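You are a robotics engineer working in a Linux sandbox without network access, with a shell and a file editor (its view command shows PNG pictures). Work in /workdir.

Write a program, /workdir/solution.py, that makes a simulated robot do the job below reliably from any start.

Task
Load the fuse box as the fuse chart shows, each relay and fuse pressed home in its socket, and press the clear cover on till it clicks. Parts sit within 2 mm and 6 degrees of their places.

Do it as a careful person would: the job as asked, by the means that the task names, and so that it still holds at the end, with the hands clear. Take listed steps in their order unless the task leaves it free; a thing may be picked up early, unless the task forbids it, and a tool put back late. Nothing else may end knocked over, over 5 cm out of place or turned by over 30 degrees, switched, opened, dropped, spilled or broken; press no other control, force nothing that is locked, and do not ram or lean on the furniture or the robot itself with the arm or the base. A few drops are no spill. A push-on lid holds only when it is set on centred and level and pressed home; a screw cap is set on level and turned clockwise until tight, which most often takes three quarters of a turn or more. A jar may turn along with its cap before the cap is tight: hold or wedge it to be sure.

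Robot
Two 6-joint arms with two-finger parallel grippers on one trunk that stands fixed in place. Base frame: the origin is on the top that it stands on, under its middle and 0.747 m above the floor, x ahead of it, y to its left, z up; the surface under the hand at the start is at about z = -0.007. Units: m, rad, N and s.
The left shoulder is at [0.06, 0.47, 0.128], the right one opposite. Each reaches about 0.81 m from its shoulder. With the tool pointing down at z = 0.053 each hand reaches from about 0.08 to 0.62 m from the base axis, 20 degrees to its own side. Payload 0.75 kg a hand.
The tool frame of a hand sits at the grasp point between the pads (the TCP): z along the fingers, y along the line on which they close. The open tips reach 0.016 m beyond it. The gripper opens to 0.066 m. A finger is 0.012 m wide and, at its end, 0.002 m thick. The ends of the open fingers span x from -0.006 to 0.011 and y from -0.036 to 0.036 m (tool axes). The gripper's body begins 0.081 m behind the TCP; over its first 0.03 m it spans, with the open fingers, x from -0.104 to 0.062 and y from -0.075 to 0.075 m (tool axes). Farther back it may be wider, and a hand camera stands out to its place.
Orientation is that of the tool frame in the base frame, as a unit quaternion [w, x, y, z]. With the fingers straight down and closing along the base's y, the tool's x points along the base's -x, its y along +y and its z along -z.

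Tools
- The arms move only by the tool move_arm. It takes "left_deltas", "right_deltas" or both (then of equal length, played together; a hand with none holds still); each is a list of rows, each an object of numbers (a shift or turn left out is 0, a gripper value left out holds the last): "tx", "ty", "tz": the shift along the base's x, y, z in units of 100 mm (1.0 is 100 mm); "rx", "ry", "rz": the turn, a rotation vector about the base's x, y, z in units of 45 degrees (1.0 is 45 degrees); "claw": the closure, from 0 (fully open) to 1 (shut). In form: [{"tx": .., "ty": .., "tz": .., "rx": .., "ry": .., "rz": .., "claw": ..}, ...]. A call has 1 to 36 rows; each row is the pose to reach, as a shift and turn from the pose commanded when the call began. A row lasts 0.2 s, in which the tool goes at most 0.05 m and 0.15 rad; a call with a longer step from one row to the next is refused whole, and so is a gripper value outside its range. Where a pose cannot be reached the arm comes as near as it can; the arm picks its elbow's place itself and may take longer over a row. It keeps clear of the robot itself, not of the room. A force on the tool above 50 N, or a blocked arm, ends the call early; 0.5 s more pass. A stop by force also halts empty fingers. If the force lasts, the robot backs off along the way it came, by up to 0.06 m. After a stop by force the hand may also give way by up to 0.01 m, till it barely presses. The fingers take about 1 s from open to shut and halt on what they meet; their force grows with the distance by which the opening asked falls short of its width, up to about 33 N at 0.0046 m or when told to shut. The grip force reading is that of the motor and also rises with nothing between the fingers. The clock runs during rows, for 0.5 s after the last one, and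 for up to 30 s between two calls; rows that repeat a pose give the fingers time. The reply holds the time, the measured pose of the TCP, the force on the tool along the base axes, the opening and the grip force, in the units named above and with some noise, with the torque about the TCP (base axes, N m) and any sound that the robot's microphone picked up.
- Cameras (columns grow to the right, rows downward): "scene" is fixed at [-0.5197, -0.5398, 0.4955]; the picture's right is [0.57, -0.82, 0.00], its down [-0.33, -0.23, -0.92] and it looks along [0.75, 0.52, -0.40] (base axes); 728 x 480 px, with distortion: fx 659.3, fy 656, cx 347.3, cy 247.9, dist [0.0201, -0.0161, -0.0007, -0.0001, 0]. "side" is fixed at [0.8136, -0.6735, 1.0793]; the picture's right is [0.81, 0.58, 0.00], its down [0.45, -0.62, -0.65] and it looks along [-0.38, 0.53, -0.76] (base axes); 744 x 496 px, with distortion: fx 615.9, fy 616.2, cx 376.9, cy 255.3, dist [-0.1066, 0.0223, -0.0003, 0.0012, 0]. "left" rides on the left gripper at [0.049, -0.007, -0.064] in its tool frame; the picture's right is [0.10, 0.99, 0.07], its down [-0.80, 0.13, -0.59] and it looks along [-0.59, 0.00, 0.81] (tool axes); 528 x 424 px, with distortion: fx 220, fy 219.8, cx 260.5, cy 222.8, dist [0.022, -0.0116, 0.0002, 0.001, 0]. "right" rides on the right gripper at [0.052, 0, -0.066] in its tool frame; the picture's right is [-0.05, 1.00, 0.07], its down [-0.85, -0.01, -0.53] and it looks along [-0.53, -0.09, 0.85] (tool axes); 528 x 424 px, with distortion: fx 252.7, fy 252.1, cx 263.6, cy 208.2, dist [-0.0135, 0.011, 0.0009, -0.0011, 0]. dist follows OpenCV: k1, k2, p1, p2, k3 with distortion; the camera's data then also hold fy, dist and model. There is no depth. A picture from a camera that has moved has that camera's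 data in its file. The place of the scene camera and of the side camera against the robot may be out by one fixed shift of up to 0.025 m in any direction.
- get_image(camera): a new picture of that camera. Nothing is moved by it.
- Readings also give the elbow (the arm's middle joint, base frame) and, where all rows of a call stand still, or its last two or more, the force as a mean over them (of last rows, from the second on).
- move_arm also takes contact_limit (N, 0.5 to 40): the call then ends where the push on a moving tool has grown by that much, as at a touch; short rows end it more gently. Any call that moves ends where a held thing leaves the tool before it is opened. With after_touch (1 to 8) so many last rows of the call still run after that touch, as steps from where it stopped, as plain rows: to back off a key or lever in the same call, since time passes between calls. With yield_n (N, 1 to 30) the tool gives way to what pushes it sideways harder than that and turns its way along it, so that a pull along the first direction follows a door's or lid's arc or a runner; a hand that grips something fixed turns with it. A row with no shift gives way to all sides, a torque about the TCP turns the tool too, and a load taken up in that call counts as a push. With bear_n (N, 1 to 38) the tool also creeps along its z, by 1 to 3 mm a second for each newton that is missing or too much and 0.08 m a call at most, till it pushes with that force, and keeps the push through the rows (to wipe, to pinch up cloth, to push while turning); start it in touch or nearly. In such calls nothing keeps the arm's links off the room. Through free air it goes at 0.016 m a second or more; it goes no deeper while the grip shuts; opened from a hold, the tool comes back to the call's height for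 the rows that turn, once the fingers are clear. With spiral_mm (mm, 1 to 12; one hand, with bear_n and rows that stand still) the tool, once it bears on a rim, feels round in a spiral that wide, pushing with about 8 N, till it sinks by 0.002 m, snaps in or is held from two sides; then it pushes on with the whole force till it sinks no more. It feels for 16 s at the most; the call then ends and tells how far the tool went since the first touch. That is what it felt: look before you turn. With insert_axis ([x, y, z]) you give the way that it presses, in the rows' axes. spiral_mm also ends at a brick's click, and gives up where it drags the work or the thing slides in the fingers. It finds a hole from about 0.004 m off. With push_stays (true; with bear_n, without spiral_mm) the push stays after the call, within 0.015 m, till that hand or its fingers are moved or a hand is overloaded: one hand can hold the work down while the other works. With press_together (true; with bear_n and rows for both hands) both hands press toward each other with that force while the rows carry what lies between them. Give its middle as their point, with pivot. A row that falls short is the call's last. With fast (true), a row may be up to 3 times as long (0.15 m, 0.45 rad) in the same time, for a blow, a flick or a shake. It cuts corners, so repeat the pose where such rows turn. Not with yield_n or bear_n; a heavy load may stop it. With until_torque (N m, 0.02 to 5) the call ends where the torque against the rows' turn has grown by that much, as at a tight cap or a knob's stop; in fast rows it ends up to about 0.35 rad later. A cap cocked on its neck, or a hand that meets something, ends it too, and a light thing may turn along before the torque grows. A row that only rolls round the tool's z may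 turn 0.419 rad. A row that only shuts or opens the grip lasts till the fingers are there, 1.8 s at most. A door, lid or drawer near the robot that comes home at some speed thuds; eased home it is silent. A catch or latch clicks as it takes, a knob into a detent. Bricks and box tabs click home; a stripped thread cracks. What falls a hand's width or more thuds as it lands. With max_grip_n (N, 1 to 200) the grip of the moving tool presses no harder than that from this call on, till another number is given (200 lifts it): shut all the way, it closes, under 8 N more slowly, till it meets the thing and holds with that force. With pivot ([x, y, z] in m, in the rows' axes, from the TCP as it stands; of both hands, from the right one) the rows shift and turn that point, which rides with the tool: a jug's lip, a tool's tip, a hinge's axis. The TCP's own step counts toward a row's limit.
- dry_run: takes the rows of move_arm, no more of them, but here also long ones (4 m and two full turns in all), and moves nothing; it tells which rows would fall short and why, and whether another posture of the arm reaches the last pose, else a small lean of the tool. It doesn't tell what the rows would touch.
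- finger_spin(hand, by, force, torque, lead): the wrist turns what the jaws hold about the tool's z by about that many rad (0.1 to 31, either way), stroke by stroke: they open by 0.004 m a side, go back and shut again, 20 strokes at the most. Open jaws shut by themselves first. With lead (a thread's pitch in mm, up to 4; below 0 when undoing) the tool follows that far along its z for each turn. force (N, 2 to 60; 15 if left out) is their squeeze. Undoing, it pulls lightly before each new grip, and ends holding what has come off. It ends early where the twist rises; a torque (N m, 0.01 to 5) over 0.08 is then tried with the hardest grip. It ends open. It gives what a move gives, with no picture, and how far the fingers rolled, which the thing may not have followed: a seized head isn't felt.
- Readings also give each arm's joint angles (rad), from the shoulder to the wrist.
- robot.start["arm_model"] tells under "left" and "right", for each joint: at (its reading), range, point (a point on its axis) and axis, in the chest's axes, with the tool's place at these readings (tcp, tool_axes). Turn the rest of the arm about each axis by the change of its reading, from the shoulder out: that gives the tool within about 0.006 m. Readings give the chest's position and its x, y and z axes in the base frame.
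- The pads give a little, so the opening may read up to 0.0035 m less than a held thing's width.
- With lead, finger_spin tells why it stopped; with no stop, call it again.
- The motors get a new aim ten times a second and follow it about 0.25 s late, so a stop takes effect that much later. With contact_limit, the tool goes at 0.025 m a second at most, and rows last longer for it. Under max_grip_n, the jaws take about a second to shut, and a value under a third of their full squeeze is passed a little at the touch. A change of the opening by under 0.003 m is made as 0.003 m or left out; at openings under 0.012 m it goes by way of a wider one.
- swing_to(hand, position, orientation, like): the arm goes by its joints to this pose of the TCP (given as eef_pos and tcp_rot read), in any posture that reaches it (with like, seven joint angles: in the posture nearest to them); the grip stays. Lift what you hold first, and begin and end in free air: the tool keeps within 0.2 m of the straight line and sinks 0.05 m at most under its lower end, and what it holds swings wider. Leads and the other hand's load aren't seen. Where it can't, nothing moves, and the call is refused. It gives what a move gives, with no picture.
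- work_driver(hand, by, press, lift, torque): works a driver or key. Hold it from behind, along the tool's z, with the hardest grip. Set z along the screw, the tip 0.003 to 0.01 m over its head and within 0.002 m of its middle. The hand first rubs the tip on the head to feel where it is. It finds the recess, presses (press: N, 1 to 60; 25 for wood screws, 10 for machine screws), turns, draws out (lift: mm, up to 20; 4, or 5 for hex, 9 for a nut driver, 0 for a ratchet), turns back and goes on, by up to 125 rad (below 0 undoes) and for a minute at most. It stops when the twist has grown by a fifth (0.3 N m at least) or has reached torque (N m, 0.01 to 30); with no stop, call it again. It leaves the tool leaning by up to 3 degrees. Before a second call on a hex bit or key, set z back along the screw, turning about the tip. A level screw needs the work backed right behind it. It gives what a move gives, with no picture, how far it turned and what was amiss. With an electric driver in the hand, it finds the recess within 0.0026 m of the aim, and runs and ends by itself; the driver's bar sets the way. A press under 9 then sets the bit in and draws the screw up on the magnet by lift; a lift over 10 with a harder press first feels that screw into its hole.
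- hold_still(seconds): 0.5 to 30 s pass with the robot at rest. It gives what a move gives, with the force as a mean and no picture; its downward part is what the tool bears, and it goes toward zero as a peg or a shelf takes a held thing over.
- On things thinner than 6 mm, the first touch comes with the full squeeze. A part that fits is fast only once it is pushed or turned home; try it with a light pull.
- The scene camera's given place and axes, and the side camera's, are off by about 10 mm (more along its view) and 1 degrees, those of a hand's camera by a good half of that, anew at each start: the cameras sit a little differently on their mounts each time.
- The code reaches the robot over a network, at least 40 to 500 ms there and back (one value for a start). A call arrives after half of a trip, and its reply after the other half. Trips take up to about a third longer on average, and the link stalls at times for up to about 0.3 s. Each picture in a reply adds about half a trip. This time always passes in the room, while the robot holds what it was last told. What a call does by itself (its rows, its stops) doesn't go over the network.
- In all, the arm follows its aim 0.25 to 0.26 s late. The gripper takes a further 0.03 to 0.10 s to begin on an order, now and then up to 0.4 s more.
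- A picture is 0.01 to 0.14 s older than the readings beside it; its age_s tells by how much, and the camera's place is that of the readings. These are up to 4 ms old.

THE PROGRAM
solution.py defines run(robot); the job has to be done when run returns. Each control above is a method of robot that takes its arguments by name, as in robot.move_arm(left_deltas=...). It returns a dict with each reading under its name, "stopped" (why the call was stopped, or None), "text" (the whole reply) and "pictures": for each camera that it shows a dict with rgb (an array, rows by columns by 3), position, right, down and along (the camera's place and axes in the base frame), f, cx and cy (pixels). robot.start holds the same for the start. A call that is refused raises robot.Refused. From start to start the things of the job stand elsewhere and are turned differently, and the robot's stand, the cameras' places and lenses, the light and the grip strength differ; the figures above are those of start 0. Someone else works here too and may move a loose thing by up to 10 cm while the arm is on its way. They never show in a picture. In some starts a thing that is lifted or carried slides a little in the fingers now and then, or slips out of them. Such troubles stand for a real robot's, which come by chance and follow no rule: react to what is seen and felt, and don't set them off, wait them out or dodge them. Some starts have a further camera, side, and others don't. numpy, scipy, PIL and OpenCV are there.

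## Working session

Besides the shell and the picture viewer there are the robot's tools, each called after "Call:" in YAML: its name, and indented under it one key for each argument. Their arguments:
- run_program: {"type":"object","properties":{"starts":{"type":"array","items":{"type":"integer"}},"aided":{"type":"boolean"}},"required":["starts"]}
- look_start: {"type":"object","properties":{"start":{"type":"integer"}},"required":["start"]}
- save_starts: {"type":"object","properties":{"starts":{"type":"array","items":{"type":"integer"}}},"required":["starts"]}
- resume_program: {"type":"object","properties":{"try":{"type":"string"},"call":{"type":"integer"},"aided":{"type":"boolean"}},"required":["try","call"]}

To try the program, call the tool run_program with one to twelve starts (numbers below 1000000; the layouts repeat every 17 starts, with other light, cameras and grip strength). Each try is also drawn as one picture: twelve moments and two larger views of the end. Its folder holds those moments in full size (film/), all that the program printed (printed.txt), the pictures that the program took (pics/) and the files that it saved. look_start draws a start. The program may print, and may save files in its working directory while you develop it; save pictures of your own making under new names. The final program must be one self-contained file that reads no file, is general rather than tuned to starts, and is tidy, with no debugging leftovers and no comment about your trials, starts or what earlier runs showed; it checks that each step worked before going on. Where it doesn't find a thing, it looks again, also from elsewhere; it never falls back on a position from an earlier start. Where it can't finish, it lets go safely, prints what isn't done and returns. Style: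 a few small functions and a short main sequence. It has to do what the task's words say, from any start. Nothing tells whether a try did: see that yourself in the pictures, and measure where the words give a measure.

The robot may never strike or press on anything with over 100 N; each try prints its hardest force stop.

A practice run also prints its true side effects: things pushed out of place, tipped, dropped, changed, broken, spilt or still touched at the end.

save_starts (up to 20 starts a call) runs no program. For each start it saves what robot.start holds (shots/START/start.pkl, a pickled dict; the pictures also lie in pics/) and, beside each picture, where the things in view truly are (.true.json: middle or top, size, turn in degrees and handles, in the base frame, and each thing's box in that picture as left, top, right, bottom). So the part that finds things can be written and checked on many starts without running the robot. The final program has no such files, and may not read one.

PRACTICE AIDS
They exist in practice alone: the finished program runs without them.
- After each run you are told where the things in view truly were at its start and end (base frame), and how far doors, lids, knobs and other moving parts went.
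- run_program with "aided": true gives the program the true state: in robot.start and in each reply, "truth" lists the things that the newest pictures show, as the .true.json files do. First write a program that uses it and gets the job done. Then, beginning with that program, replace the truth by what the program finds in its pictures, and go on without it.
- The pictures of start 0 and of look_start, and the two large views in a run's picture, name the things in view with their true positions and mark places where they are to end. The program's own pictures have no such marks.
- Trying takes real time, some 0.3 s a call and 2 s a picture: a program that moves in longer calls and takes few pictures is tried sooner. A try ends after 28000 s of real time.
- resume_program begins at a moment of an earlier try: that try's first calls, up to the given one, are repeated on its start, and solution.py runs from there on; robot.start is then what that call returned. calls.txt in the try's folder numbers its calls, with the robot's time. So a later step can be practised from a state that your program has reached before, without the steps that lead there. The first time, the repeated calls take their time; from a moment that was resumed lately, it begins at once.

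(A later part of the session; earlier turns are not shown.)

```bash
cd /workdir && cat src/a_geometry.py src/b_arm.py
```

```text
"""Loads the fuse box as its chart shows and presses the cover on.

Lengths are in metres and angles in radians; a pose is a 4 x 4 matrix in the base frame.
"""
from collections import namedtuple
from contextlib import contextmanager, suppress
from dataclasses import dataclass
from functools import lru_cache
from itertools import product

import cv2
import numpy as np
from numpy.linalg import inv, norm
from scipy import ndimage
from scipy.optimize import least_squares, linear_sum_assignment
from scipy.spatial import KDTree
from scipy.spatial.transform import Rotation

MM = 0.001
X, Y, Z = np.eye(3)


class Trouble(Exception):
    """A step did not work out."""


# ---------------------------------------------------------------- geometry

def pose(place=(0, 0, 0), turn=(0, 0, 0)):
    """The pose at a place, turned by a rotation vector."""
    T = np.eye(4)
    T[:3, :3] = cv2.Rodrigues(np.array(turn, float))[0]
    T[:3, 3] = place
    return T


def spin(axis, angle):
    return pose(turn=axis * angle)


def turn_of(T):
    return Rotation.from_matrix(T[:3, :3]).as_rotvec()


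def carry(T, points):
    return points @ T[:3, :3].T + T[:3, 3]


def nudged(T, step):
    """The pose shifted by step[:3] and turned in place by step[3:]."""
    return pose(T[:3, 3] + step[:3], step[3:6]) @ pose(-T[:3, 3]) @ T


def unit(v):
    return v / (norm(v, axis=-1, keepdims=True) + 1e-12)


def heading(v):
    return np.arctan2(v[1], v[0])


def lattice(low, high, step):
    """Points that fill a block, its faces included."""
    axes = [np.linspace(a, b, int(np.ceil(abs(b - a) / step)) + 1) for a, b in zip(low, high)]
    return np.array(list(product(*axes)))


# ---------------------------------------------------------------- the arm's build

UPPER_ARM, BEND = np.hypot(0.05955, 0.3), np.arctan2(0.05955, 0.3)
FOREARM, HAND = 0.3, 0.1998
JOINT_LOW = np.array([-3.05, -1.81, 0.42, -3.05, 0.2, -3.05])
JOINT_HIGH = np.array([3.05, 1.22, 3.1, 3.05, 2.19, 3.05])
DOWN = spin(Y, np.pi)
OPEN = 0.0661


def shoulder(side):
    return np.array([0.06, 0.47 * side, 0.1282])


def links(side, q):
    """The frames of the six joints and of the tool; side is 1 on the left and -1 on the right."""
    steps = [pose(shoulder(side), Z * q[0]), spin(Y, q[1] + BEND),
             pose(Z * UPPER_ARM, Y * (q[2] - BEND - np.pi / 2)), pose(X * FOREARM, X * q[3]),
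             spin(Y, q[4]), spin(X, q[5]), pose(X * HAND, Y * np.pi / 2)]
    for i in range(1, 7):
        steps[i] = steps[i - 1] @ steps[i]
    return steps


def joints_for(side, T):
    """The joint angles for a tool pose, or NaN where it is too far."""
    wrist = T[:3, 3] - HAND * T[:3, 2] - shoulder(side)
    d = norm(wrist)
    if not 0.05 < d < UPPER_ARM + FOREARM:
        return np.full(6, np.nan)
    lift = np.arccos(wrist[2] / d) - BEND - np.arccos((UPPER_ARM**2 + d**2 - FOREARM**2) / (2 * UPPER_ARM * d))
    elbow = BEND + np.arccos((d**2 - UPPER_ARM**2 - FOREARM**2) / (2 * UPPER_ARM * FOREARM))
    M = spin(Y, np.pi / 2 - lift - elbow) @ spin(Z, -heading(wrist)) @ T @ spin(Y, -np.pi / 2)
    return np.array([heading(wrist), lift, elbow, np.arctan2(M[1, 0], -M[2, 0]),
                     np.arccos(np.clip(M[0, 0], -1, 1)), np.arctan2(M[0, 1], M[0, 2])])


def jacobian(side, q, point=(0, 0, 0)):
    """How a point of the tool shifts (three rows) and turns (three rows) with each joint."""
    frames = links(side, q)
    at = carry(frames[6], np.array(point))
    axes = [F[:3, k] for F, k in zip(frames, (2, 1, 1, 0, 1, 0))]
    return np.array([np.r_[np.cross(a, at - F[:3, 3]), a] for a, F in zip(axes, frames)]).T


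def log(*what): print(*[w.round(1) if isinstance(w, np.ndarray) else round(w, 2) if isinstance(w, float) else w for w in what], file=open('log.txt', 'a'))  # DEV
# ---------------------------------------------------------------- moving an arm

SAG = np.array([0, 0.038, 0.033, 0.1, 0.03, 0])
DRAG = np.array([0.005, 0.012, 0.007, 0.004, 0.003, 0.006])
STIFFNESS = np.array([150, 330, 260, 60, 70, 10])


def between(side, a, b, pace=1.0):
    """Rows from one set of joint angles to another, at a share of the full speed."""
    poses = [links(side, q)[6] for q in np.linspace(a, b, 9)]
    steps = [inv(S) @ T for S, T in zip(poses, poses[1:])]
    rows = max(max(norm(S[:3, 3]) / 0.047, norm(turn_of(S)) / 0.142) * 8 for S in steps)
    return list(np.linspace(a, b, int(max(rows, abs(b - a).max() / 0.2) / pace) + 2)[1:])


class Arm:
    """One arm: what it was told, what it reads, what it holds, and how its readings and camera are off."""

    def __init__(self, robot, name):
        self.robot, self.name, self.reply = robot, name, robot.start
        self.side = 1 if name == "left" else -1
        self.told, self.heard = self.read(), ""
        self.load = self.held = self.last_seen = None
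        self.stated_mount = inv(self.read_pose()) @ camera_pose(robot.start["pictures"][name])
        self.mount, self.offsets, self.shift = self.stated_mount, np.zeros(6), np.zeros(3)
        self.gain, self.table = np.ones(3), None

    def reading(self, what):
        return np.array(self.reply[f"{self.name}_{what}"])

    def width(self):
        return float(self.reading("gripper_width"))

    def read_pose(self):
        return pose(self.reading("eef_pos"), Rotation.from_quat(np.roll(self.reading("tcp_rot"), -1)).as_rotvec())

    def read(self):
        return joints_for(self.side, self.read_pose())

    def place(self, q=None):
        """The true pose of the tool at these joint readings, or now."""
        return pose(self.shift) @ links(self.side, (self.read() if q is None else q) + self.offsets)[6]

    def solve(self, T):
        """The joint readings at which the tool truly has this pose."""
        return joints_for(self.side, pose(-self.shift) @ T) - self.offsets

    def reaches(self, T, spare=0.06):
        q = self.solve(T)
        return np.all((JOINT_LOW + spare < q) & (q < JOINT_HIGH - spare))

    def sag(self, q):
        return SAG * jacobian(self.side, q, -0.1 * Z)[2]

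    def reset(self):
        """Tells the arm outright to stay where it is, so that later rows start from a known command."""
        self.told = self.read() + self.sag(self.read())
        T = links(self.side, self.told)[6]
        with suppress(self.robot.Refused):
            self.reply = self.robot.swing_to(
                hand=self.name, position=T[:3, 3].tolist(), like=self.reading("joint angles").tolist(),
                orientation=np.roll(Rotation.from_matrix(T[:3, :3]).as_quat(), 1).tolist())

    def rows(self, path, width=None):
        start = links(self.side, self.told)[6]
        claw = {} if width is None else {"claw": float(np.clip(1 - width / OPEN, 0, 1))}
        poses = [links(self.side, q)[6] for q in path]
        deltas = [np.r_[(T - start)[:3, 3] * 10, turn_of(T @ inv(start)) * 4 / np.pi].tolist() for T in poses]
        return {f"{self.name}_deltas": [dict(zip(("tx", "ty", "tz", "rx", "ry", "rz"), d)) | claw for d in deltas]}

    def play(self, goals, pace=1.0, width=None):
        """Commands the joints through these angles."""
        path = [q for a, b in zip([self.told, *goals], goals) for q in between(self.side, a, b, pace)]
        while path:
            now, path = path[:36], path[36:]
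            self.reply = self.robot.move_arm(**self.rows(now, width))
            self.told, self.heard = now[-1], self.heard + str(self.reply.get("heard", ""))
            if self.reply["stopped"] or "out of reach" in self.reply["text"]:
                log('  STOP', self.reply["stopped"], [l for l in self.reply['text'].split('\n') if 'reach' in l])  # DEV
                why = self.reply["stopped"] or norm((self.place() - self.place(self.told))[:3, 3]) > 0.025 and "out of reach"
                self.reset()
                if why:
                    raise Trouble(f"the {self.name} arm stopped: {why}")

    def glide(self, T, pace=0.3, push=0):
        """Goes straight to a nearby pose, past the joints' sag and friction, and then bears down by so many newtons."""
        now, start = self.read(), self.place()
        step = np.r_[(T - start)[:3, 3], turn_of(T @ inv(start))]
        poses = [nudged(start, step * t) for t in np.linspace(0.1, 1, int(norm(step[:3]) / 0.013) + 2)]
        if not all(self.reaches(P, -0.05) for P in poses):
            raise Trouble(f"the {self.name} arm does not reach there")
        path = [self.solve(P) for P in poses]
        way = np.tanh((path[-1] - now) / 0.001)
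        lag = np.clip(self.told - now - self.sag(now), -2 * DRAG, 2 * DRAG)
        goals = [q + self.sag(q) + lag + way * np.maximum(DRAG - lag * np.sign(way), 0) for q in path]
        self.play(goals + [goals[-1] - push * jacobian(self.side, path[-1], 0.012 * Z)[2] / STIFFNESS], pace)

    def swung(self, q, height):
        """Joint angles that put the tool so much higher by a turn of the shoulder alone."""
        return q + np.eye(6)[1] * height / jacobian(self.side, q)[2, 1]

    def dip(self, depth):
        """Sinks by the shoulder alone, so that the other joints stay stuck and the tool keeps its aim."""
        goal = (self.told + self.read() + self.sag(self.read())) / 2
        goal[1] = (self.swung(self.read(), -depth) + self.sag(self.read()) + DRAG)[1]
        self.play([goal, goal], 0.2)

    def relax(self):
        """Stops pushing."""
        self.play([self.read() + self.sag(self.read())])

    def hone(self, T, within):
        """Goes to a nearby pose and corrects until it is met within so many millimetres, or the tool stands on something."""
        points = np.zeros((1, 3)) if self.load is None else carry(self.held, self.load.corners[0])
        for slack in np.geomspace(1, 2.6, 9) * MM:
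            if norm(carry(self.place() - T, points) / within, axis=1).mean() > slack:
                self.glide(T)
                log('    hone', (self.place() - T)[:3, 3] * 1e3, self.reading("contact_force"))  # DEV
                if self.reading("contact_force")[2] > 18:
                    return self.relax()

    def grip(self, width):
        self.play([self.told], width=width)

    def clicked(self):
        return "snap" in self.heard or "click" in self.heard

    def look(self, *others):
        """A picture, in which the fingers of other arms may show."""
        return View(self, self.robot.get_image(camera=self.name)["pictures"][self.name], others)


# ---------------------------------------------------------------- pictures

def camera_pose(picture):
    axes = np.column_stack([picture["right"], picture["down"], picture["along"]])
    return pose(picture["position"], Rotation.from_matrix(axes).as_rotvec())


class View:
    """A hand camera's picture, freed of distortion, and the joint readings it was taken at."""

    def __init__(self, arm, picture, others=()):
        self.arm, self.width, self.labels = arm, arm.width(), None
        self.others = [(other.place(), other.width()) for other in others]
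        self.q = joints_for(arm.side, camera_pose(picture) @ inv(arm.stated_mount))
        self.K = np.array([[picture["f"], 0, picture["cx"]], [0, picture.get("fy", picture["f"]), picture["cy"]], Z])
        self.size = picture["rgb"].shape[1::-1]
        maps = cv2.initUndistortRectifyMap(self.K, np.array(picture.get("dist", np.zeros(5))), None, self.K,
                                           self.size, cv2.CV_32F)
        self.rgb = cv2.remap(picture["rgb"], *maps, cv2.INTER_LANCZOS4, borderMode=cv2.BORDER_REPLICATE)
        self.locate()

    def locate(self):
        self.T = self.arm.place(self.q) @ self.arm.mount
        return self

    def pixels(self, points, T=None):
        """Where points show in the picture; those behind the camera land far outside."""
        T = self.T if T is None else T
        p = (points - T[:3, 3]) @ T[:3, :3]
        return p[..., :2] / np.maximum(p[..., 2:], 1e-4) * self.K[[0, 1], [0, 1]] + self.K[:2, 2]

    def inside(self, uv, margin=2):
        return np.all((uv > margin) & (uv < np.array(self.size) - 1 - margin), -1)


def sample(image, uv, how=cv2.INTER_LINEAR):
    """The picture's values at a table of pixel places."""
    return cv2.remap(image, np.clip(uv, -99, 9999).astype(np.float32), None, how)


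def edges_near(view, image, points, along, outward, reach):
    """For points on a thing's edges: where the picture falls off outward, the edge normals, and the contrast."""
    uv = view.pixels(points)
    normal = unit((view.pixels(points + along * 1e-4) - uv)[:, ::-1] * [1, -1])
    normal *= np.sign(((view.pixels(points + outward * 1e-4) - uv) * normal).sum(1))[:, None]
    steps = np.arange(-reach - 1, reach + 1.01, 0.5)
    profile = sample(image, uv[:, None] + steps[:, None] * normal[:, None], cv2.INTER_CUBIC)
    fall = profile[:, :-2] - profile[:, 2:]
    if fall.ndim == 3:
        fall = norm(fall, axis=2)
    k = (fall[:, 1:-1] * np.exp(-0.5 * (steps[2:-2] / reach)**2)).argmax(1) + 1
    a, b, c = (fall[np.arange(len(k)), k + i] for i in (-1, 0, 1))
    found = steps[k + 1] + np.clip(0.25 * (a - c) / np.minimum(a - 2 * b + c, -1e-6), -1, 1)
    return uv + found[:, None] * normal, normal, b * ((b >= a) & (b >= c) & view.inside(uv, reach + 2))
```

```bash
cd /workdir && cat src/c_box.py src/d_room.py
```

```text
# ---------------------------------------------------------------- the box (millimetres, at its nominal size)

# The fuse chart, seen from the yellow label, from left to right and from the back row to the front.
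CHART = [[("power", "black"), ("micro", "grey"), ("power", "black"), ("micro", "grey"), ("power", "black")],
         [("large", colour) for colour in ("orange", "yellow", "blue", "green", "red")],
         [("small", colour) for colour in ("red", "green", "blue", "tan", "yellow", "red")]]
ROWS = [(39, 43.9, 43.5), (39, 0, 43.5), (32, -40, 38)]  # pitch, y and height of each row's sockets
SOCKET_TOP = {"power": (32.35, 26.15), "micro": (27.4, 19.7), "large": (33.4, 13.3), "small": (23.3, 9.5)}
BODY = {"power": (28, 22, 26.8), "micro": (23, 15.5, 26), "large": (29.2, 8.9, 21.5), "small": (19.1, 5.1, 12.5)}
BLADE = {"power": (6.3, 0.8, 11), "micro": (4.8, 0.8, 11), "large": (8.2, 0.8, 12.6), "small": (5.2, 0.65, 6.5)}
BLADE_PLACES = {"power": list(product((-8, 8), (-5.5, 5.5))), "micro": list(product((-6, 6), (-4, 4))),
                "large": [(-8.2, 0), (8.2, 0)], "small": [(-4.65, 0), (4.65, 0)]}
SOCKETS = [(kind, colour, np.array([(i - (len(row) - 1) / 2) * pitch, y, z]))
           for row, (pitch, y, z) in zip(CHART, ROWS) for i, (kind, colour) in enumerate(row)]


def box_patches(sockets):
    """Middle, size and brightness of each socket's top and slots."""
    for kind, _, middle in sockets:
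        yield middle, np.array([*SOCKET_TOP[kind], 0]), 1
        for x, y in BLADE_PLACES[kind]:
            yield middle + (x, y, 0), np.array([BLADE[kind][0] + 1.6, 1.8, 0]), -1


def box_edges(sockets=SOCKETS):
    """Points on the patches' edges, with the way along the edge and the way to its dark side."""
    found = []
    for (middle, size, bright), s in product(box_patches(sockets), (-1, 1)):
        for t in np.linspace(-0.38, 0.38, 7) if bright > 0 else (-0.2, 0, 0.2):
            found.append(((middle + size * (t, s / 2, 0)) * MM, X, Y * s * bright))
        for t in np.linspace(-0.25, 0.25, 4) if bright > 0 else (0,):
            found.append(((middle + size * (s / 2, t, 0)) * MM, Y, X * s * bright))
    return np.transpose(found, (1, 0, 2))


def plan_view(view, image, T, half, step):
    """The picture as laid onto the xy plane of a pose."""
    x, y = np.meshgrid(np.arange(-half[0], half[0]), np.arange(-half[1], half[1]))
    return sample(image, view.pixels(carry(T, np.dstack([x, y, 0 * x]) * step)))


def detail(image):
    return np.float32(image) - cv2.GaussianBlur(np.float32(image), (0, 0), 5)


def match_box(view, guess, half, turns):
    """Looks for the pattern of sockets around a guess; gives the match and where the sockets seem to be."""
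    level = guess @ pose(Z * 0.042)
    grey = plan_view(view, cv2.GaussianBlur(view.rgb.min(2), (0, 0), 0.7), level, half, 2 * MM)
    grey, best = detail(np.sqrt(grey + np.indices(grey.shape)[0] % 2)), (-1, None)
    for turn, size in product(turns, np.arange(0.8, 1.22, 0.04)):
        S = spin(Z, turn)[:3, :3] * [size, size, 0]
        pattern = np.zeros((60, 100), np.uint8)
        for middle, extent, bright in box_patches(SOCKETS):
            if bright > 0:
                corners = (middle + extent * [[-.5, -.5, 0], [.5, -.5, 0], [.5, .5, 0], [-.5, .5, 0]]) @ S.T
                cv2.fillConvexPoly(pattern, np.int32((corners[:, :2] / 2 + (50, 30)) * 16), 255, cv2.LINE_8, 4)
        _, match, _, at = cv2.minMaxLoc(cv2.matchTemplate(grey, detail(pattern), cv2.TM_CCOEFF_NORMED))
        if match > best[0]:
            shift = np.r_[np.add(at, (50, 30)) - half, 0] * 2
            best = match, carry(level, (np.array([s[2] for s in SOCKETS]) @ S.T + shift) * MM)
    return best


def fit_box(view, T, scale=1.0, reaches=(6, 4, 3, 2, 2)):
    """Lays the box's edges onto the picture; gives its pose and the edge points that fit."""
    points, along, outward = box_edges()
    grey = view.rgb.mean(2, dtype=np.float32)
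    for reach in reaches:
        R = T[:3, :3].T
        uv, normal, contrast = edges_near(view, grey, carry(T, points * scale), along @ R, outward @ R, reach)
        seen = contrast > 6
        if seen.sum() < 30:
            return T, points[:0]

        def misses(step):
            return ((view.pixels(carry(nudged(T, step), points[seen] * scale)) - uv[seen]) * normal[seen]).sum(1)
        fit = least_squares(misses, np.zeros(6), loss="cauchy", f_scale=reach / 5, x_scale=[MM] * 3 + [0.01] * 3,
                            max_nfev=15)
        T = nudged(T, fit.x)
    return T, points[seen][abs(fit.fun) < 0.6]


def sight_box(view, guess, half=(80, 60), turns=np.radians([-8, -4, 0, 4, 8])):
    """Finds the box in one picture, taking it to be of nominal size."""
    middles = np.array([s[2] for s in SOCKETS]) * MM
    uv = view.pixels(match_box(view, guess, half, turns)[1])
    step = least_squares(lambda s: np.r_[np.ravel(view.pixels(carry(nudged(guess, s), middles)) - uv), s[3:5] * 300],
                         np.zeros(6), loss="soft_l1").x
    return fit_box(view, nudged(guess, step))


def search_box(view):
    """Finds the box anywhere in front of the robot, turned any way."""
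    guesses = [pose((0.3, 0, 0), Z * a) for a in np.radians(np.arange(0, 360, 5))]
    matches = sorted(((*match_box(view, G, (130, 130), [0]), G) for G in guesses), key=lambda m: -m[0])
    fits = [sight_box(view, pose(middles.mean(0) * (1, 1, 0), turn_of(G))) for _, middles, G in matches[:6]]
    return max(fits, key=lambda fit: len(fit[1]))


def calibrate(arms, views, guess):
    """Finds the joint offsets, arm places and camera mounts that make all pictures of the box agree.

    Gives the box's pose and its size against the nominal one.
    """
    sightings = [(view, *sight_box(view, guess)) for view in views]
    marks = [(view, points[::12], view.pixels(carry(T, points[::12]))) for view, T, points in sightings if len(points) > 330]
    spread = np.r_[1, 1, 1, 1, 0.05, np.tile([0.04] * 5 + [0.003] * 3 + [0.006] * 3 + [0.03] * 3, 2)]

    def misses(x):
        for arm, e in zip(arms, x[5:].reshape(2, -1)):
            arm.offsets, arm.shift, arm.mount = np.r_[e[:5], 0], e[5:8], nudged(arm.stated_mount, e[8:])
        box = nudged(guess, np.r_[x[:3], 0, 0, x[3]])
        return [np.ravel(view.locate().pixels(carry(box, points * (1 + x[4]))) - uv) for view, points, uv in marks]

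    x = np.zeros(len(spread))
    for limit in (2, 0.7, 0.7):
        if min(sum(view.arm is arm for view, _, _ in marks) for arm in arms) < 6:
            raise Trouble("the box was not seen well enough")
        x = least_squares(lambda x: np.concatenate(misses(x) + [x / spread / 2]), x,
                          x_scale=np.minimum(spread, 0.03), loss="soft_l1", f_scale=limit).x
        marks = [mark for mark, miss in zip(marks, misses(x)) if np.sqrt(np.mean(miss**2)) < limit]
    print('calibration rms', np.concatenate(misses(x)).std().round(2), len(marks))  # DEV
    return nudged(guess, np.r_[x[:3], 0, 0, x[3]]), 1 + x[4]


def finger_point(side, width, up, across, out, flare=0.18):
    """A point of a finger: up from its tip, and from 0 to 1 across its pad and out from it."""
    x = (8.5 * MM + 0.27 * up) * across - (1.5 * MM + flare * up) * (1 - across)
    return np.array([x, side * (width / 2 + out * (MM + 0.3 * up)), 15.3 * MM - up])


def calibrate_roll(arm, views):
    """Finds the last joint's offset from where the open fingers show in the pictures."""
    view = views[0].locate()
    dark = -np.sqrt(np.percentile([v.rgb.mean(2, dtype=np.float32) for v in views], 85, axis=0)).astype(np.float32)
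    places = [(side, OPEN, up, k, k) for side in (-1, 1) for k in (0, 1) for up in np.arange(2, 26) * MM]
    points = np.array([finger_point(*p) for p in places])
    along = unit(np.array([finger_point(s, w, 0, a, o) for s, w, _, a, o in places]) - points)
    outward = unit(points - np.array([finger_point(s, w, up, 0.5, 0.5) for s, w, up, _, _ in places]))
    tool = arm.place(view.q)

    def contrast(roll):
        inner, outer = sample(dark, view.pixels(carry(tool @ spin(Z, roll), points + outward * [[[-MM]], [[MM]]])))
        return np.mean(inner - outer)

    T = tool @ spin(Z, max(np.arange(-0.25, 0.25, 0.01), key=contrast))
    uv, normal, _ = edges_near(view, dark, carry(T, points), along @ T[:3, :3].T, outward @ T[:3, :3].T, 4)
    x = least_squares(lambda x: np.r_[((view.pixels(carry(T @ pose(x[:3] * MM, Z * x[3]), points)) - uv) * normal).sum(1),
                                      x[:3]], np.zeros(4), loss="soft_l1").x
    roll = turn_of(inv(tool) @ T)[2] + x[3]
    print('roll', x[:3].round(1), np.degrees(roll).round(1))  # DEV
    arm.offsets[5] += roll
    arm.mount = spin(Z, -roll) @ arm.mount
    for view in views:
        view.locate()


# ---------------------------------------------------------------- keeping clear

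CELL, CORNER, CELLS = 2 * MM, np.array([-0.2, -0.7]), (550, 700)
GRID = CORNER + np.moveaxis(np.indices(CELLS), 0, 2) * CELL
HAND_POINTS = np.vstack([lattice(*block, 17) for block in (
    ((-25, -75, -100), (25, 75, -75)), ((42, -16, -92), (62, 16, -72)),
    ((-106, -22, -130), (-25, 22, -100)), ((-33, -33, -235), (33, 33, -100)))]) * MM
FOREARM_POINTS = lattice((-300, -35, -35), (0, 35, 35), 35) * MM


def cell_of(points):
    index = np.clip(np.rint((points[..., :2] - CORNER) / CELL).astype(int), 0, np.subtract(CELLS, 1))
    return index[..., 0], index[..., 1]


@lru_cache
def finger_points(width):
    """Points of the room that the fingers take, which flares more than their pads."""
    ups = np.r_[0:40:3, 44:80:6] * MM
    return np.array([finger_point(*p, flare=0.44) for p in product((-1, 1), [width], ups, np.linspace(0, 1, 5), (0, 0.5, 1))])


def front_points(arm, width=None):
    """Points of the fingers, as they are or at another opening, and of what they hold."""
    load = [] if arm.load is None else [*arm.load.corners, arm.load.edges[0], arm.load.patches[0]]
    return np.vstack([finger_points(arm.width() if width is None else width), *(carry(arm.held, points) for points in load)])


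def arm_points(arm, q, front):
    frames = links(arm.side, q + arm.offsets)
    return arm.shift + np.vstack([carry(frames[3], FOREARM_POINTS), carry(frames[6], HAND_POINTS), carry(frames[6], front)])


def raised(T, height):
    return pose(Z * height) @ T


def parked(arm):
    return pose((0.27, 0.47 * arm.side, 0.2)) @ DOWN


def slant(bearing, lean):
    """The unit vector that leans from straight up toward a bearing."""
    return np.array([np.cos(bearing) * np.sin(lean), np.sin(bearing) * np.sin(lean), np.cos(lean)])


SLANTS = [Z] + [slant(*np.radians(a)) for a in product(range(0, 360, 20), (10, 20, 30, 40, 50))]


def unseen_heights():
    """What has to be reckoned with before the table has been looked over."""
    radius = norm(GRID, axis=2)
    return 0.09 + np.clip((radius - 0.57) * 1.8, 0, 0.22) + 0.4 * (radius < 0.04)


class Space:
    """Where an arm may go, given a map of heights."""

    def __init__(self, heights):
        self.maps = {aside: cv2.dilate(np.float32(heights), cv2.getStructuringElement(cv2.MORPH_ELLIPSE, (aside + 1,) * 2))
                     for aside in (0, 2, 4, 10)}

    def beside(self, arm):
        """The same for the other arm, while this one stays where it is."""
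        points, heights = arm_points(arm, arm.read(), front_points(arm)), np.full(CELLS, -1.0)
        np.maximum.at(heights, cell_of(points), points[:, 2])
        return Space(np.maximum(ndimage.maximum_filter(heights, 19), self.maps[0]))

    def gap(self, points, aside=10):
        """The least height of these points over all that is within so many millimetres of them sideways."""
        return (points[..., 2] - self.maps[aside][cell_of(points)]).min()

    def clearance(self, arm, q, front=HAND_POINTS[:1]):
        return self.gap(arm_points(arm, q, front))

    def admits(self, arm, T, front=HAND_POINTS[:1], gap=0.006):
        return arm.reaches(T) and self.clearance(arm, arm.solve(T), front) > gap

    def above(self, arm, T, front):
        """The nearest pose over this one that is free to travel from, or else the highest that the arm reaches."""
        poses = [raised(T, z) for z in (0.035, 0.05, 0.07, 0.09, 0.11)]
        poses = [P for P in poses if arm.reaches(P) and abs(arm.solve(P) - arm.solve(T)).max() < 0.8] or [T]
        return next((P for P in poses if self.admits(arm, P, front, 0.018)), poses[-1])

    def opens_upward(self, arm, T, front):
        return self.admits(arm, self.above(arm, T, front), front, 0.018)

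    def route(self, arm, T, front):
        """Joint angles that lead to a pose by the lowest free way, or None."""
        low = self.clearance(arm, arm.read(), front) < 0.01
        start, goal = arm.solve(self.above(arm, arm.place(), front)) if low else arm.read(), arm.solve(T)
        folded = [np.r_[q[0], arm.solve(parked(arm))[1:5], q[5]] for q in (start, (start + goal) / 2, goal)]
        stretched = [np.r_[q[:4], 0.35, q[5]] for q in (start, goal)]
        need = np.clip(self.clearance(arm, goal, front), 0.007, 0.02)
        for via, lift in product(([], folded[1:2], folded[::2], stretched), (0, 0.08, 0.17, 0.3, 0.45)):
            up = -lift * np.eye(6)[1]
            stops = [start + up, *via, goal + up, goal] if lift else [*via, goal]
            path = [start] + [q for a, b in zip([start, *stops], stops) for q in between(arm.side, a, b, 0.4)]
            gaps = np.minimum([self.clearance(arm, q, front) for q in path], need)
            if np.all(gaps > np.maximum.accumulate(gaps) - 0.003):
                return [start] * int(low) + stops

    def travel(self, arm, T, width=None):
        stops = self.route(arm, T, front_points(arm, width))
        if stops is None:
            raise Trouble(f"no free way for the {arm.name} arm")
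        goals = [q + arm.sag(q) + DRAG * np.tanh((q - last) / 0.003) for last, q in zip([arm.read(), *stops], stops)]
        arm.play(goals + goals[-1:], width=width)

    def allows(self, arm, *poses, width=None):
        """Whether there is a way through these poses on which the arm also keeps clear of its own base."""
        stops = self.route(arm, poses[0], front_points(arm, width))
        if stops is None or norm((carry(poses[-1], HAND_POINTS) - shoulder(arm.side))[:, :2], axis=1).min() > 0.18:
            return stops is not None
        nearer = pose(0.008 * unit(shoulder(arm.side) * (1, 1, -1) - poses[-1][:3, 3])) @ poses[-1]
        stops += [arm.solve(T) for T in (*poses[1:], nearer)]
        path = [q for a, b in zip([arm.told, *stops], stops) for q in between(arm.side, a, b, 3)]
        text = arm.robot.dry_run(**arm.rows(path[:36]))["text"]
        if "fall short" in text: log('dry')  # DEV
        return "fall short" not in text

    def look(self, arm, target, distance, wish=Z, roll=0, ways=SLANTS):
        """A picture of a target, as nearly from the wished way and with the wished wrist roll as can be."""
        options = sorted(product(ways, (0, -0.6, 0.6, -1.2, 1.2, -2, 2), (1, 1.25, 1.5)),
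                         key=lambda o: norm(o[0] - wish) + 0.3 * abs(o[1]) + o[2])
        for way, more, farther in options:
            T = (pose(target + way * distance * farther, unit(np.cross(Z, way)) * np.arccos(way[2]))
                 @ spin(Z, heading(target - shoulder(arm.side)) + roll + more) @ DOWN @ spin(Y, 0.19) @ pose(-arm.mount[:3, 3]))
            if self.admits(arm, T, finger_points(OPEN), 0.022) and self.allows(arm, T, width=OPEN):
                self.travel(arm, T, OPEN)
                return arm.look()
        raise Trouble("no free place to look from")
```

```bash
cd /workdir && cat src/e_parts.py
```

```text
# ---------------------------------------------------------------- colours

LABELS = ["hidden", "other", "table", "tint", "black", "grey", "white", "warm", "green", "blue"]
TONES = {"red": 15, "orange": 34, "tan": 44, "yellow": 62}  # hue in degrees plus 20 times the saturation


def hue_of(rgb):
    """Hue in degrees, saturation and brightness."""
    r, g, b = np.moveaxis(rgb, -1, 0)
    x, y, value = r - (g + b) / 2, 0.866 * (g - b), np.maximum(np.maximum(r, g), b)
    return np.degrees(np.arctan2(y, x)), np.hypot(x, y) / (value + 15), value


def paint(view, bodies):
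    """The pixels that convex bodies cover."""
    image = np.zeros(view.rgb.shape[:2], np.uint8)
    for points in bodies:
        cv2.fillConvexPoly(image, cv2.convexHull(np.int32(view.pixels(points).round())), 1)
    return image


def unhidden(view, margin=3):
    """The pixels that the fingers leave free."""
    tool, bodies = view.arm.place(view.q), []
    for (T, width), side in product([(tool, view.width), *view.others], (-1, 1)):
        blade = [finger_point(side, width + MM, *p) for p in product((0, 0.03, 0.07), (0, 1), (0, 1))]
        root = blade[4:] + [(0.033, side * 0.15, -0.04), (-0.03, side * 0.15, -0.06)] * (T is tool)
        bodies += [carry(T, np.array(blade)), carry(T, np.array(root))]
    return cv2.dilate(paint(view, bodies), np.ones((2 * margin + 1,) * 2)) == 0


def colours_at(views, points):
    """The colours that the pictures show at these points."""
    return np.vstack([sample(v.rgb, v.pixels(points[None]))[sample(np.uint8(unhidden(v)), v.pixels(points[None])) > 0]
                      * v.arm.gain for v in views])


def balance_colours(arm, views, box, scale):
    """Sets the camera's gain by the sockets' grey, and notes the table's colour."""
    tops = np.array([middle + X * x for _, _, middle in SOCKETS[:5] for x in (-6, 0, 6)]) * MM * scale
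    arm.gain = np.float32(arm.gain * (145, 148, 155) / np.median(colours_at(views, carry(box, tops)), 0))
    around = colours_at(views, lattice((0.1, -0.4, box[2, 3]), (0.45, 0.4, box[2, 3]), 0.01))
    arm.table = np.median(around[(around[:, 1] > 1.15 * around[:, 0]) & (around[:, 1] > 95)], 0)


def labels_of(view):
    """Names the colour of each pixel."""
    if view.labels is None:
        hue, strength, value = hue_of(view.rgb * view.arm.gain)
        table_hue, table_strength, table_value = hue_of(view.arm.table)
        greenish = abs(hue % 360 - table_hue % 360) < 30
        tests = {"hidden": ~unhidden(view),
                 "black": (value < 42) | (value < 112) & (strength * (value + 15) < 16),
                 "warm": (strength > 0.22) & (-25 < hue) & (hue < 75),
                 "blue": (strength > 0.27) & (-160 < hue) & (hue < -115),
                 "green": (abs(hue - 138) < 22) & (strength * value > table_strength * table_value
                                                   + np.where(value > 1.22 * table_value, 8, 22)),
                 "tint": greenish & (value < 0.7 * table_value),
                 "table": greenish & (strength > 0.62 * table_strength),
                 "white": (strength > 0.03) & (abs(hue - 40) < 60),
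                 "grey": strength < 0.16}
        view.labels = np.select(list(tests.values()), list(map(LABELS.index, tests)), LABELS.index("other")).astype(np.uint8)
    return view.labels


def label_for(colour):
    return "warm" if colour in TONES else colour


def labels_at(view, points):
    return sample(labels_of(view), view.pixels(points), cv2.INTER_NEAREST)


# ---------------------------------------------------------------- things in pictures

def worth(rest=-1, **scores):
    """What each colour counts where a block should show."""
    return np.array([({"hidden": 0} | scores).get(name, rest) for name in LABELS], np.float32)


class Shape:
    """A thing as upright blocks, each given by x, y, foot, width, depth and height in mm, and by its colours."""

    def __init__(self, blocks, scale):
        numbers = np.array([block[:6] for block in blocks]) * MM * scale
        self.halves, self.worths = numbers[:, 3:] / 2, np.array([block[6] for block in blocks])
        self.middles = numbers[:, :3] + self.halves * Z
        self.corners = self.middles[:, None] + self.halves[:, None] * list(product((-1, 1), repeat=3))
        self.T, self.seated, self.home, self.opaque = None, False, False, self.worths.min(1) < 0
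        self.alike = np.all(self.worths[:, None] == self.worths, 2)
        self.patches, self.edges = ([np.array(c) for c in zip(*rows)] for rows in (self.list_patches(), self.list_edges()))

    def list_patches(self):
        """Small pieces of the outer surface: middle, normal times area, and block."""
        for (block, half), axis, s in product(enumerate(self.halves), np.eye(3), (-1, 1)):
            counts = np.where(axis, 1, np.ceil(half * 5.5 / self.halves.max())).astype(int)
            area = 4 * half.prod() / (half @ axis) / counts.prod()
            for index in np.ndindex(*counts * (half[axis == 0].min() > MM / 2)):
                middle = self.middles[block] + half * ((2 * np.array(index) + 1) / counts - 1 + s * axis)
                if not np.all(abs(middle + s * axis * 1e-5 - self.middles) < self.halves, 1).any():
                    yield middle, s * axis * area, block

    def list_edges(self):
        """Points on the edges, with the way along, the way outward and the block."""
        for (block, half), k, a, b in product(enumerate(self.halves), range(3), (-1, 1), (-1, 1)):
            along, u, v = np.roll(np.eye(3), -k, 0)
            count = int(half[k] * 16 / min(self.halves.max(), 0.04))
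            for t in (np.arange(count) - (count - 1) / 2) * 1.5 / max(count, 1):
                yield self.middles[block] + half * (a * u + b * v + t * along), along, a * u + b * v, block

    def likeness(self, views, turns, places):
        """How well the pictures' colours suit each of many poses, about 1 for the right one."""
        points, normals, blocks = self.patches
        points, normals = points @ turns.transpose(0, 2, 1) + places[:, None], normals @ turns.transpose(0, 2, 1)
        total = 0
        for view in views:
            area = np.maximum(normals @ unit(view.T[:3, 3] - places[0]), 0)
            total = total + (area * self.worths[blocks, labels_at(view, points)]).sum(1)
        return total / len(views) / (0.33 * norm(self.patches[1], axis=1).sum())

    def crossings(self, view, T, points):
        """Which blocks lie on the lines of sight to points in the thing's frame, and which of them in front."""
        to_eye = unit(carry(inv(T), view.T[:3, 3]) - points)[:, None] + 1e-9
        ends = (self.middles + self.halves * [[[[-1]]], [[[1]]]] - points[:, None]) / to_eye
        enter, leave = ends.min(0).max(2), ends.max(0).min(2)
        return enter < leave, (enter < leave) & (leave > 0)

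    def outline(self, view, T):
        """The edge points that stand against another colour in this picture, the ways along and outward."""
        points, along, outward, blocks = self.edges
        crossed, in_front = self.crossings(view, T, points + outward * 0.1 * MM)
        keep = ~np.any(in_front | crossed & self.alike[blocks], 1) & (labels_at(view, carry(T, points)[None])[0] > 0)
        return carry(T, points[keep]), along[keep] @ T[:3, :3].T, outward[keep] @ T[:3, :3].T


class Part(Shape):
    """A relay or fuse: x across its width, z toward its head, the origin where the blades begin."""

    def __init__(self, kind, colour, socket, scale):
        (w, t, h), own, length = BODY[kind], label_for(colour), BLADE[kind][2]
        if kind in ("power", "micro"):
            dark, metal = worth(black=1, tint=0.3, warm=0), worth(warm=2, **{own: 0})
            can = dark if own == "black" else worth(grey=1, other=0, white=-0.5, black=-0.3, warm=-0.3)
            blocks = [(0, 0, 0, w, t, 2.5, dark), (0, 0, 2.5, w - 0.6, t - 1.1, h - 2.5, can)]
        else:
            shaded = {"tint": 0, "other": 0} if own == "green" else {}
            plastic, metal = worth(grey=-0.5, white=-0.5, **shaded, **{own: 1}), worth(grey=1, white=0.3, other=0, **{own: 0})
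            blocks = [(0, 0, 0, w - 0.9, t - 1.2, h - 2, plastic), (0, 0, h - 2, w, t, 2, plastic)]
        super().__init__(blocks + [(x, y, -length, *BLADE[kind], metal) for x, y in BLADE_PLACES[kind]], scale)
        self.name = f"{colour} {kind} {'relay' if kind in ('power', 'micro') else 'fuse'}"
        self.kind, self.colour, self.looks, self.socket = kind, colour, (kind, own), pose(socket * MM * scale)
        self.size, self.blade = np.array(BODY[kind]) * MM * scale, length * MM * scale
        self.centre, self.tone, self.compared = Z * self.size[2] / 2, TONES.get(colour, 0), colour not in TONES

    def tone_in(self, views, T):
        hue, strength, _ = hue_of(colours_at(views, carry(T, self.centre + lattice(-self.size / 4, self.size / 4, 0.002))))
        warm = (strength > 0.22) & (abs(hue - 25) < 50) & (self.colour in TONES)
        return np.median(hue[warm]) + 20 * np.percentile(strength[warm], 80) if warm.any() else 0

    def spill(self, views, T):
        """The share of the body's surroundings that has its colour."""
        found = []
        for view in views:
            points, _, outward = self.outline(view, T)
            points = points + 0.1 * self.size[0] * outward
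            beside = points[~self.crossings(view, T, carry(inv(T), points))[0].any(1)]
            found.extend(labels_at(view, np.vstack([beside, -Z])[None])[0] == LABELS.index(self.looks[1]))
        return np.mean(found)


LYING = spin(X, np.pi / 2)


def search_pose(shape, views, centre, table):
    """Climbs from many poses around a centre toward the ones that suit the colours best."""
    random = np.random.default_rng(0)
    rests = [(LYING, 12), (spin(X, 0.9), 8), (spin(Y, np.pi / 2), 6), (np.eye(4), 4), (DOWN, 4)]
    turns = np.array([(spin(Z, a) @ rest)[:3, :3] for rest, n in rests for a in np.arange(n) * (2 if n > 4 else 1) * np.pi / n])
    centres, n = np.tile(centre, (len(turns), 1)), 10
    corners = lattice(-shape.size / 2, shape.size / 2, 1)
    for step in np.geomspace(1, 0.12, 14):
        noise = random.normal(size=(len(turns) * n, 6)) * step * (np.arange(len(turns) * n) % n > 0)[:, None]
        turns = Rotation.from_rotvec(noise[:, 3:] * (0.1, 0.1, 0.2)).as_matrix() @ np.repeat(turns, n, 0)
        centres = np.repeat(centres, n, 0) + noise[:, :3] * shape.size[0] * 0.1
        centres[:, 2] = np.maximum(centres[:, 2], table - MM - (turns[:, 2] @ corners.T).min(1))
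        score = shape.likeness(views, turns, centres - turns @ shape.centre) - 0.06 * np.arccos(abs(turns[:, 2, 1]) * 0.9999)
        best = score.reshape(-1, n).argmax(1) + np.arange(0, len(turns), n)
        best = best[np.argsort(-score[best])][:max(4, int(len(best) * 0.8))]
        turns, centres = turns[best], centres[best]
    return [pose(c - R @ shape.centre, turn_of(R)) for R, c in zip(turns, centres)]


def edge_misses(found, T):
    """How many pixels a thing's points lie beside the edges found for them."""
    return np.concatenate([[]] + [((view.pixels(carry(T, points)) - uv) * normal).sum(1) for view, points, uv, normal in found])


def refine_pose(shape, views, T, spread=(0.003, 0.003, 0.003, 0.1, 0.1, 0.1), reaches=(4, 3, 2, 1.5)):
    """Lays the outline onto the pictures' edges; the spread is that of the six nudges, or a matrix of mixed ones.

    Gives the pose and the share of the outline that is found.
    """
    x, moves = np.zeros(6), spread if np.ndim(spread) == 2 else np.diag(spread)
    for reach in reaches:
        now, found, count = nudged(T, moves @ x), [], 0
        for view in views:
            points, along, outward = shape.outline(view, now)
            if len(points):
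                uv, normal, contrast = edges_near(view, np.float32(view.rgb), points, along, outward, reach)
                found.append((view, *(a[contrast > 8] for a in (carry(inv(now), points), uv, normal))))
                count += len(points)
        soft = reach / 4
        x = least_squares(lambda x: np.r_[np.arcsinh(edge_misses(found, nudged(T, moves @ x)) / soft) * soft, x], x, max_nfev=8).x
    T = nudged(T, moves @ x)
    return T, np.sum(abs(edge_misses(found, T)) < 0.7) / max(count, 20)


def likeness(shape, views, T):
    return shape.likeness(views, T[None, :3, :3], T[None, :3, 3])[0]


def best_fit(part, views, guesses, spread):
    """The best of some guesses of a pose after refining, and how sure it is."""
    fits = [refine_pose(part, views, T, spread) for T in guesses]
    return max(((T, (share + likeness(part, views, T)) / 2) for T, share in fits), key=lambda fit: fit[1])


def fit_between_pads(part, view, tool, T):
    """The pose of a part that may have slid and pivoted between the pads of a tool, and how sure it is."""
    shifts = lattice((-6, 0, -6), (6, 0, 6), 3) * MM @ tool[:3, :3].T
    moves = np.kron(np.eye(2), tool[:3, :3]) * (0.003, 1e-5, 0.003, 1e-4, 0.05, 1e-4)
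    return best_fit(part, [view], [pose(shift) @ T for shift in shifts], moves)


def rides_along(first, second, heights):
    """Whether the things on a map of heights around a held one have moved with the hand from one picture to another."""
    arm = first.arm
    T = arm.place(first.q) @ arm.held
    around = lattice(T[:3, 3] - (0.04, 0.04, 0), T[:3, 3] + (0.04, 0.04, 0), MM)[None]
    around[..., 2] = heights[cell_of(around)]
    free = np.uint8(unhidden(first) > cv2.dilate(paint(first, carry(T, arm.load.corners[arm.load.opaque])), np.ones((9, 9))))
    around = around[np.all([sample(free, view.pixels(around)) for view in (first, second)], 0)][None]
    before = sample(first.rgb, first.pixels(around)).ravel()
    moved, stayed = (np.corrcoef(before, sample(second.rgb, view.pixels(around)).ravel())[0, 1] for view in (first, second))
    log('  rides', float(moved), float(stayed))  # DEV
    return moved > stayed


def shift_between(first, second, thing, T, way):
    """How far a held thing, at a pose in one picture, has moved along a way in another, and how well the two match."""
    def strength(view):
        return np.sqrt(1 + norm(cv2.Sobel(cv2.GaussianBlur(np.sqrt(np.float32(view.rgb)), (0, 0), 0.8), -1, 0, 1), axis=2))
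    mask = cv2.dilate(paint(first, carry(T, thing.corners[thing.opaque])), np.ones((5, 3))) & unhidden(first, 0)
    shifts, uv, centre = np.arange(-32, 33) * MM / 4, np.argwhere(mask)[None, :30000, ::-1], carry(T, thing.centre)
    if uv.size < 60:
        return 0, 0
    moves = first.pixels(centre + way * shifts[:, None]) - first.pixels(centre)
    before, after = sample(strength(first), uv), sample(strength(second), uv + moves[:, None])
    match = unit(after - after.mean(1, keepdims=True)) @ unit(before - before.mean())[0]
    best = np.argmax(match + 0.1 * (abs(shifts) < 0.6 * MM))
    return shifts[best], match[best]


def fit_part(part, views, centre, ground, *guesses):
    """The pose of a part that rests on a map of heights near a centre, and how sure it is, up to about 1."""
    fits = []
    for T in (*guesses, *search_pose(part, views, centre, ground.min())):
        T, share = refine_pose(part, views, T)
        if abs(T[2, 1]) > np.cos(0.19):
            flat = nudged(T @ pose(part.centre), np.r_[0, 0, 0, np.cross(T[:3, 1], Z) / T[2, 1]]) @ pose(-part.centre)
            flat, flat_share = refine_pose(part, views, flat, (0.003, 0.003, 0.003, 1e-4, 1e-4, 0.1), (2, 1.5))
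            T, share = (flat, flat_share) if flat_share > 0.8 * share else (T, share)
        points = carry(T, part.edges[0])
        afloat = np.clip((points[:, 2] - ground[cell_of(points)]).min() - 0.003, 0, 0.01)
        fits.append((T, (share + likeness(part, views, T)) / 2 - 30 * afloat - part.spill(views, T) * ("fuse" in part.name)))
    return max(fits, key=lambda fit: fit[1])
```

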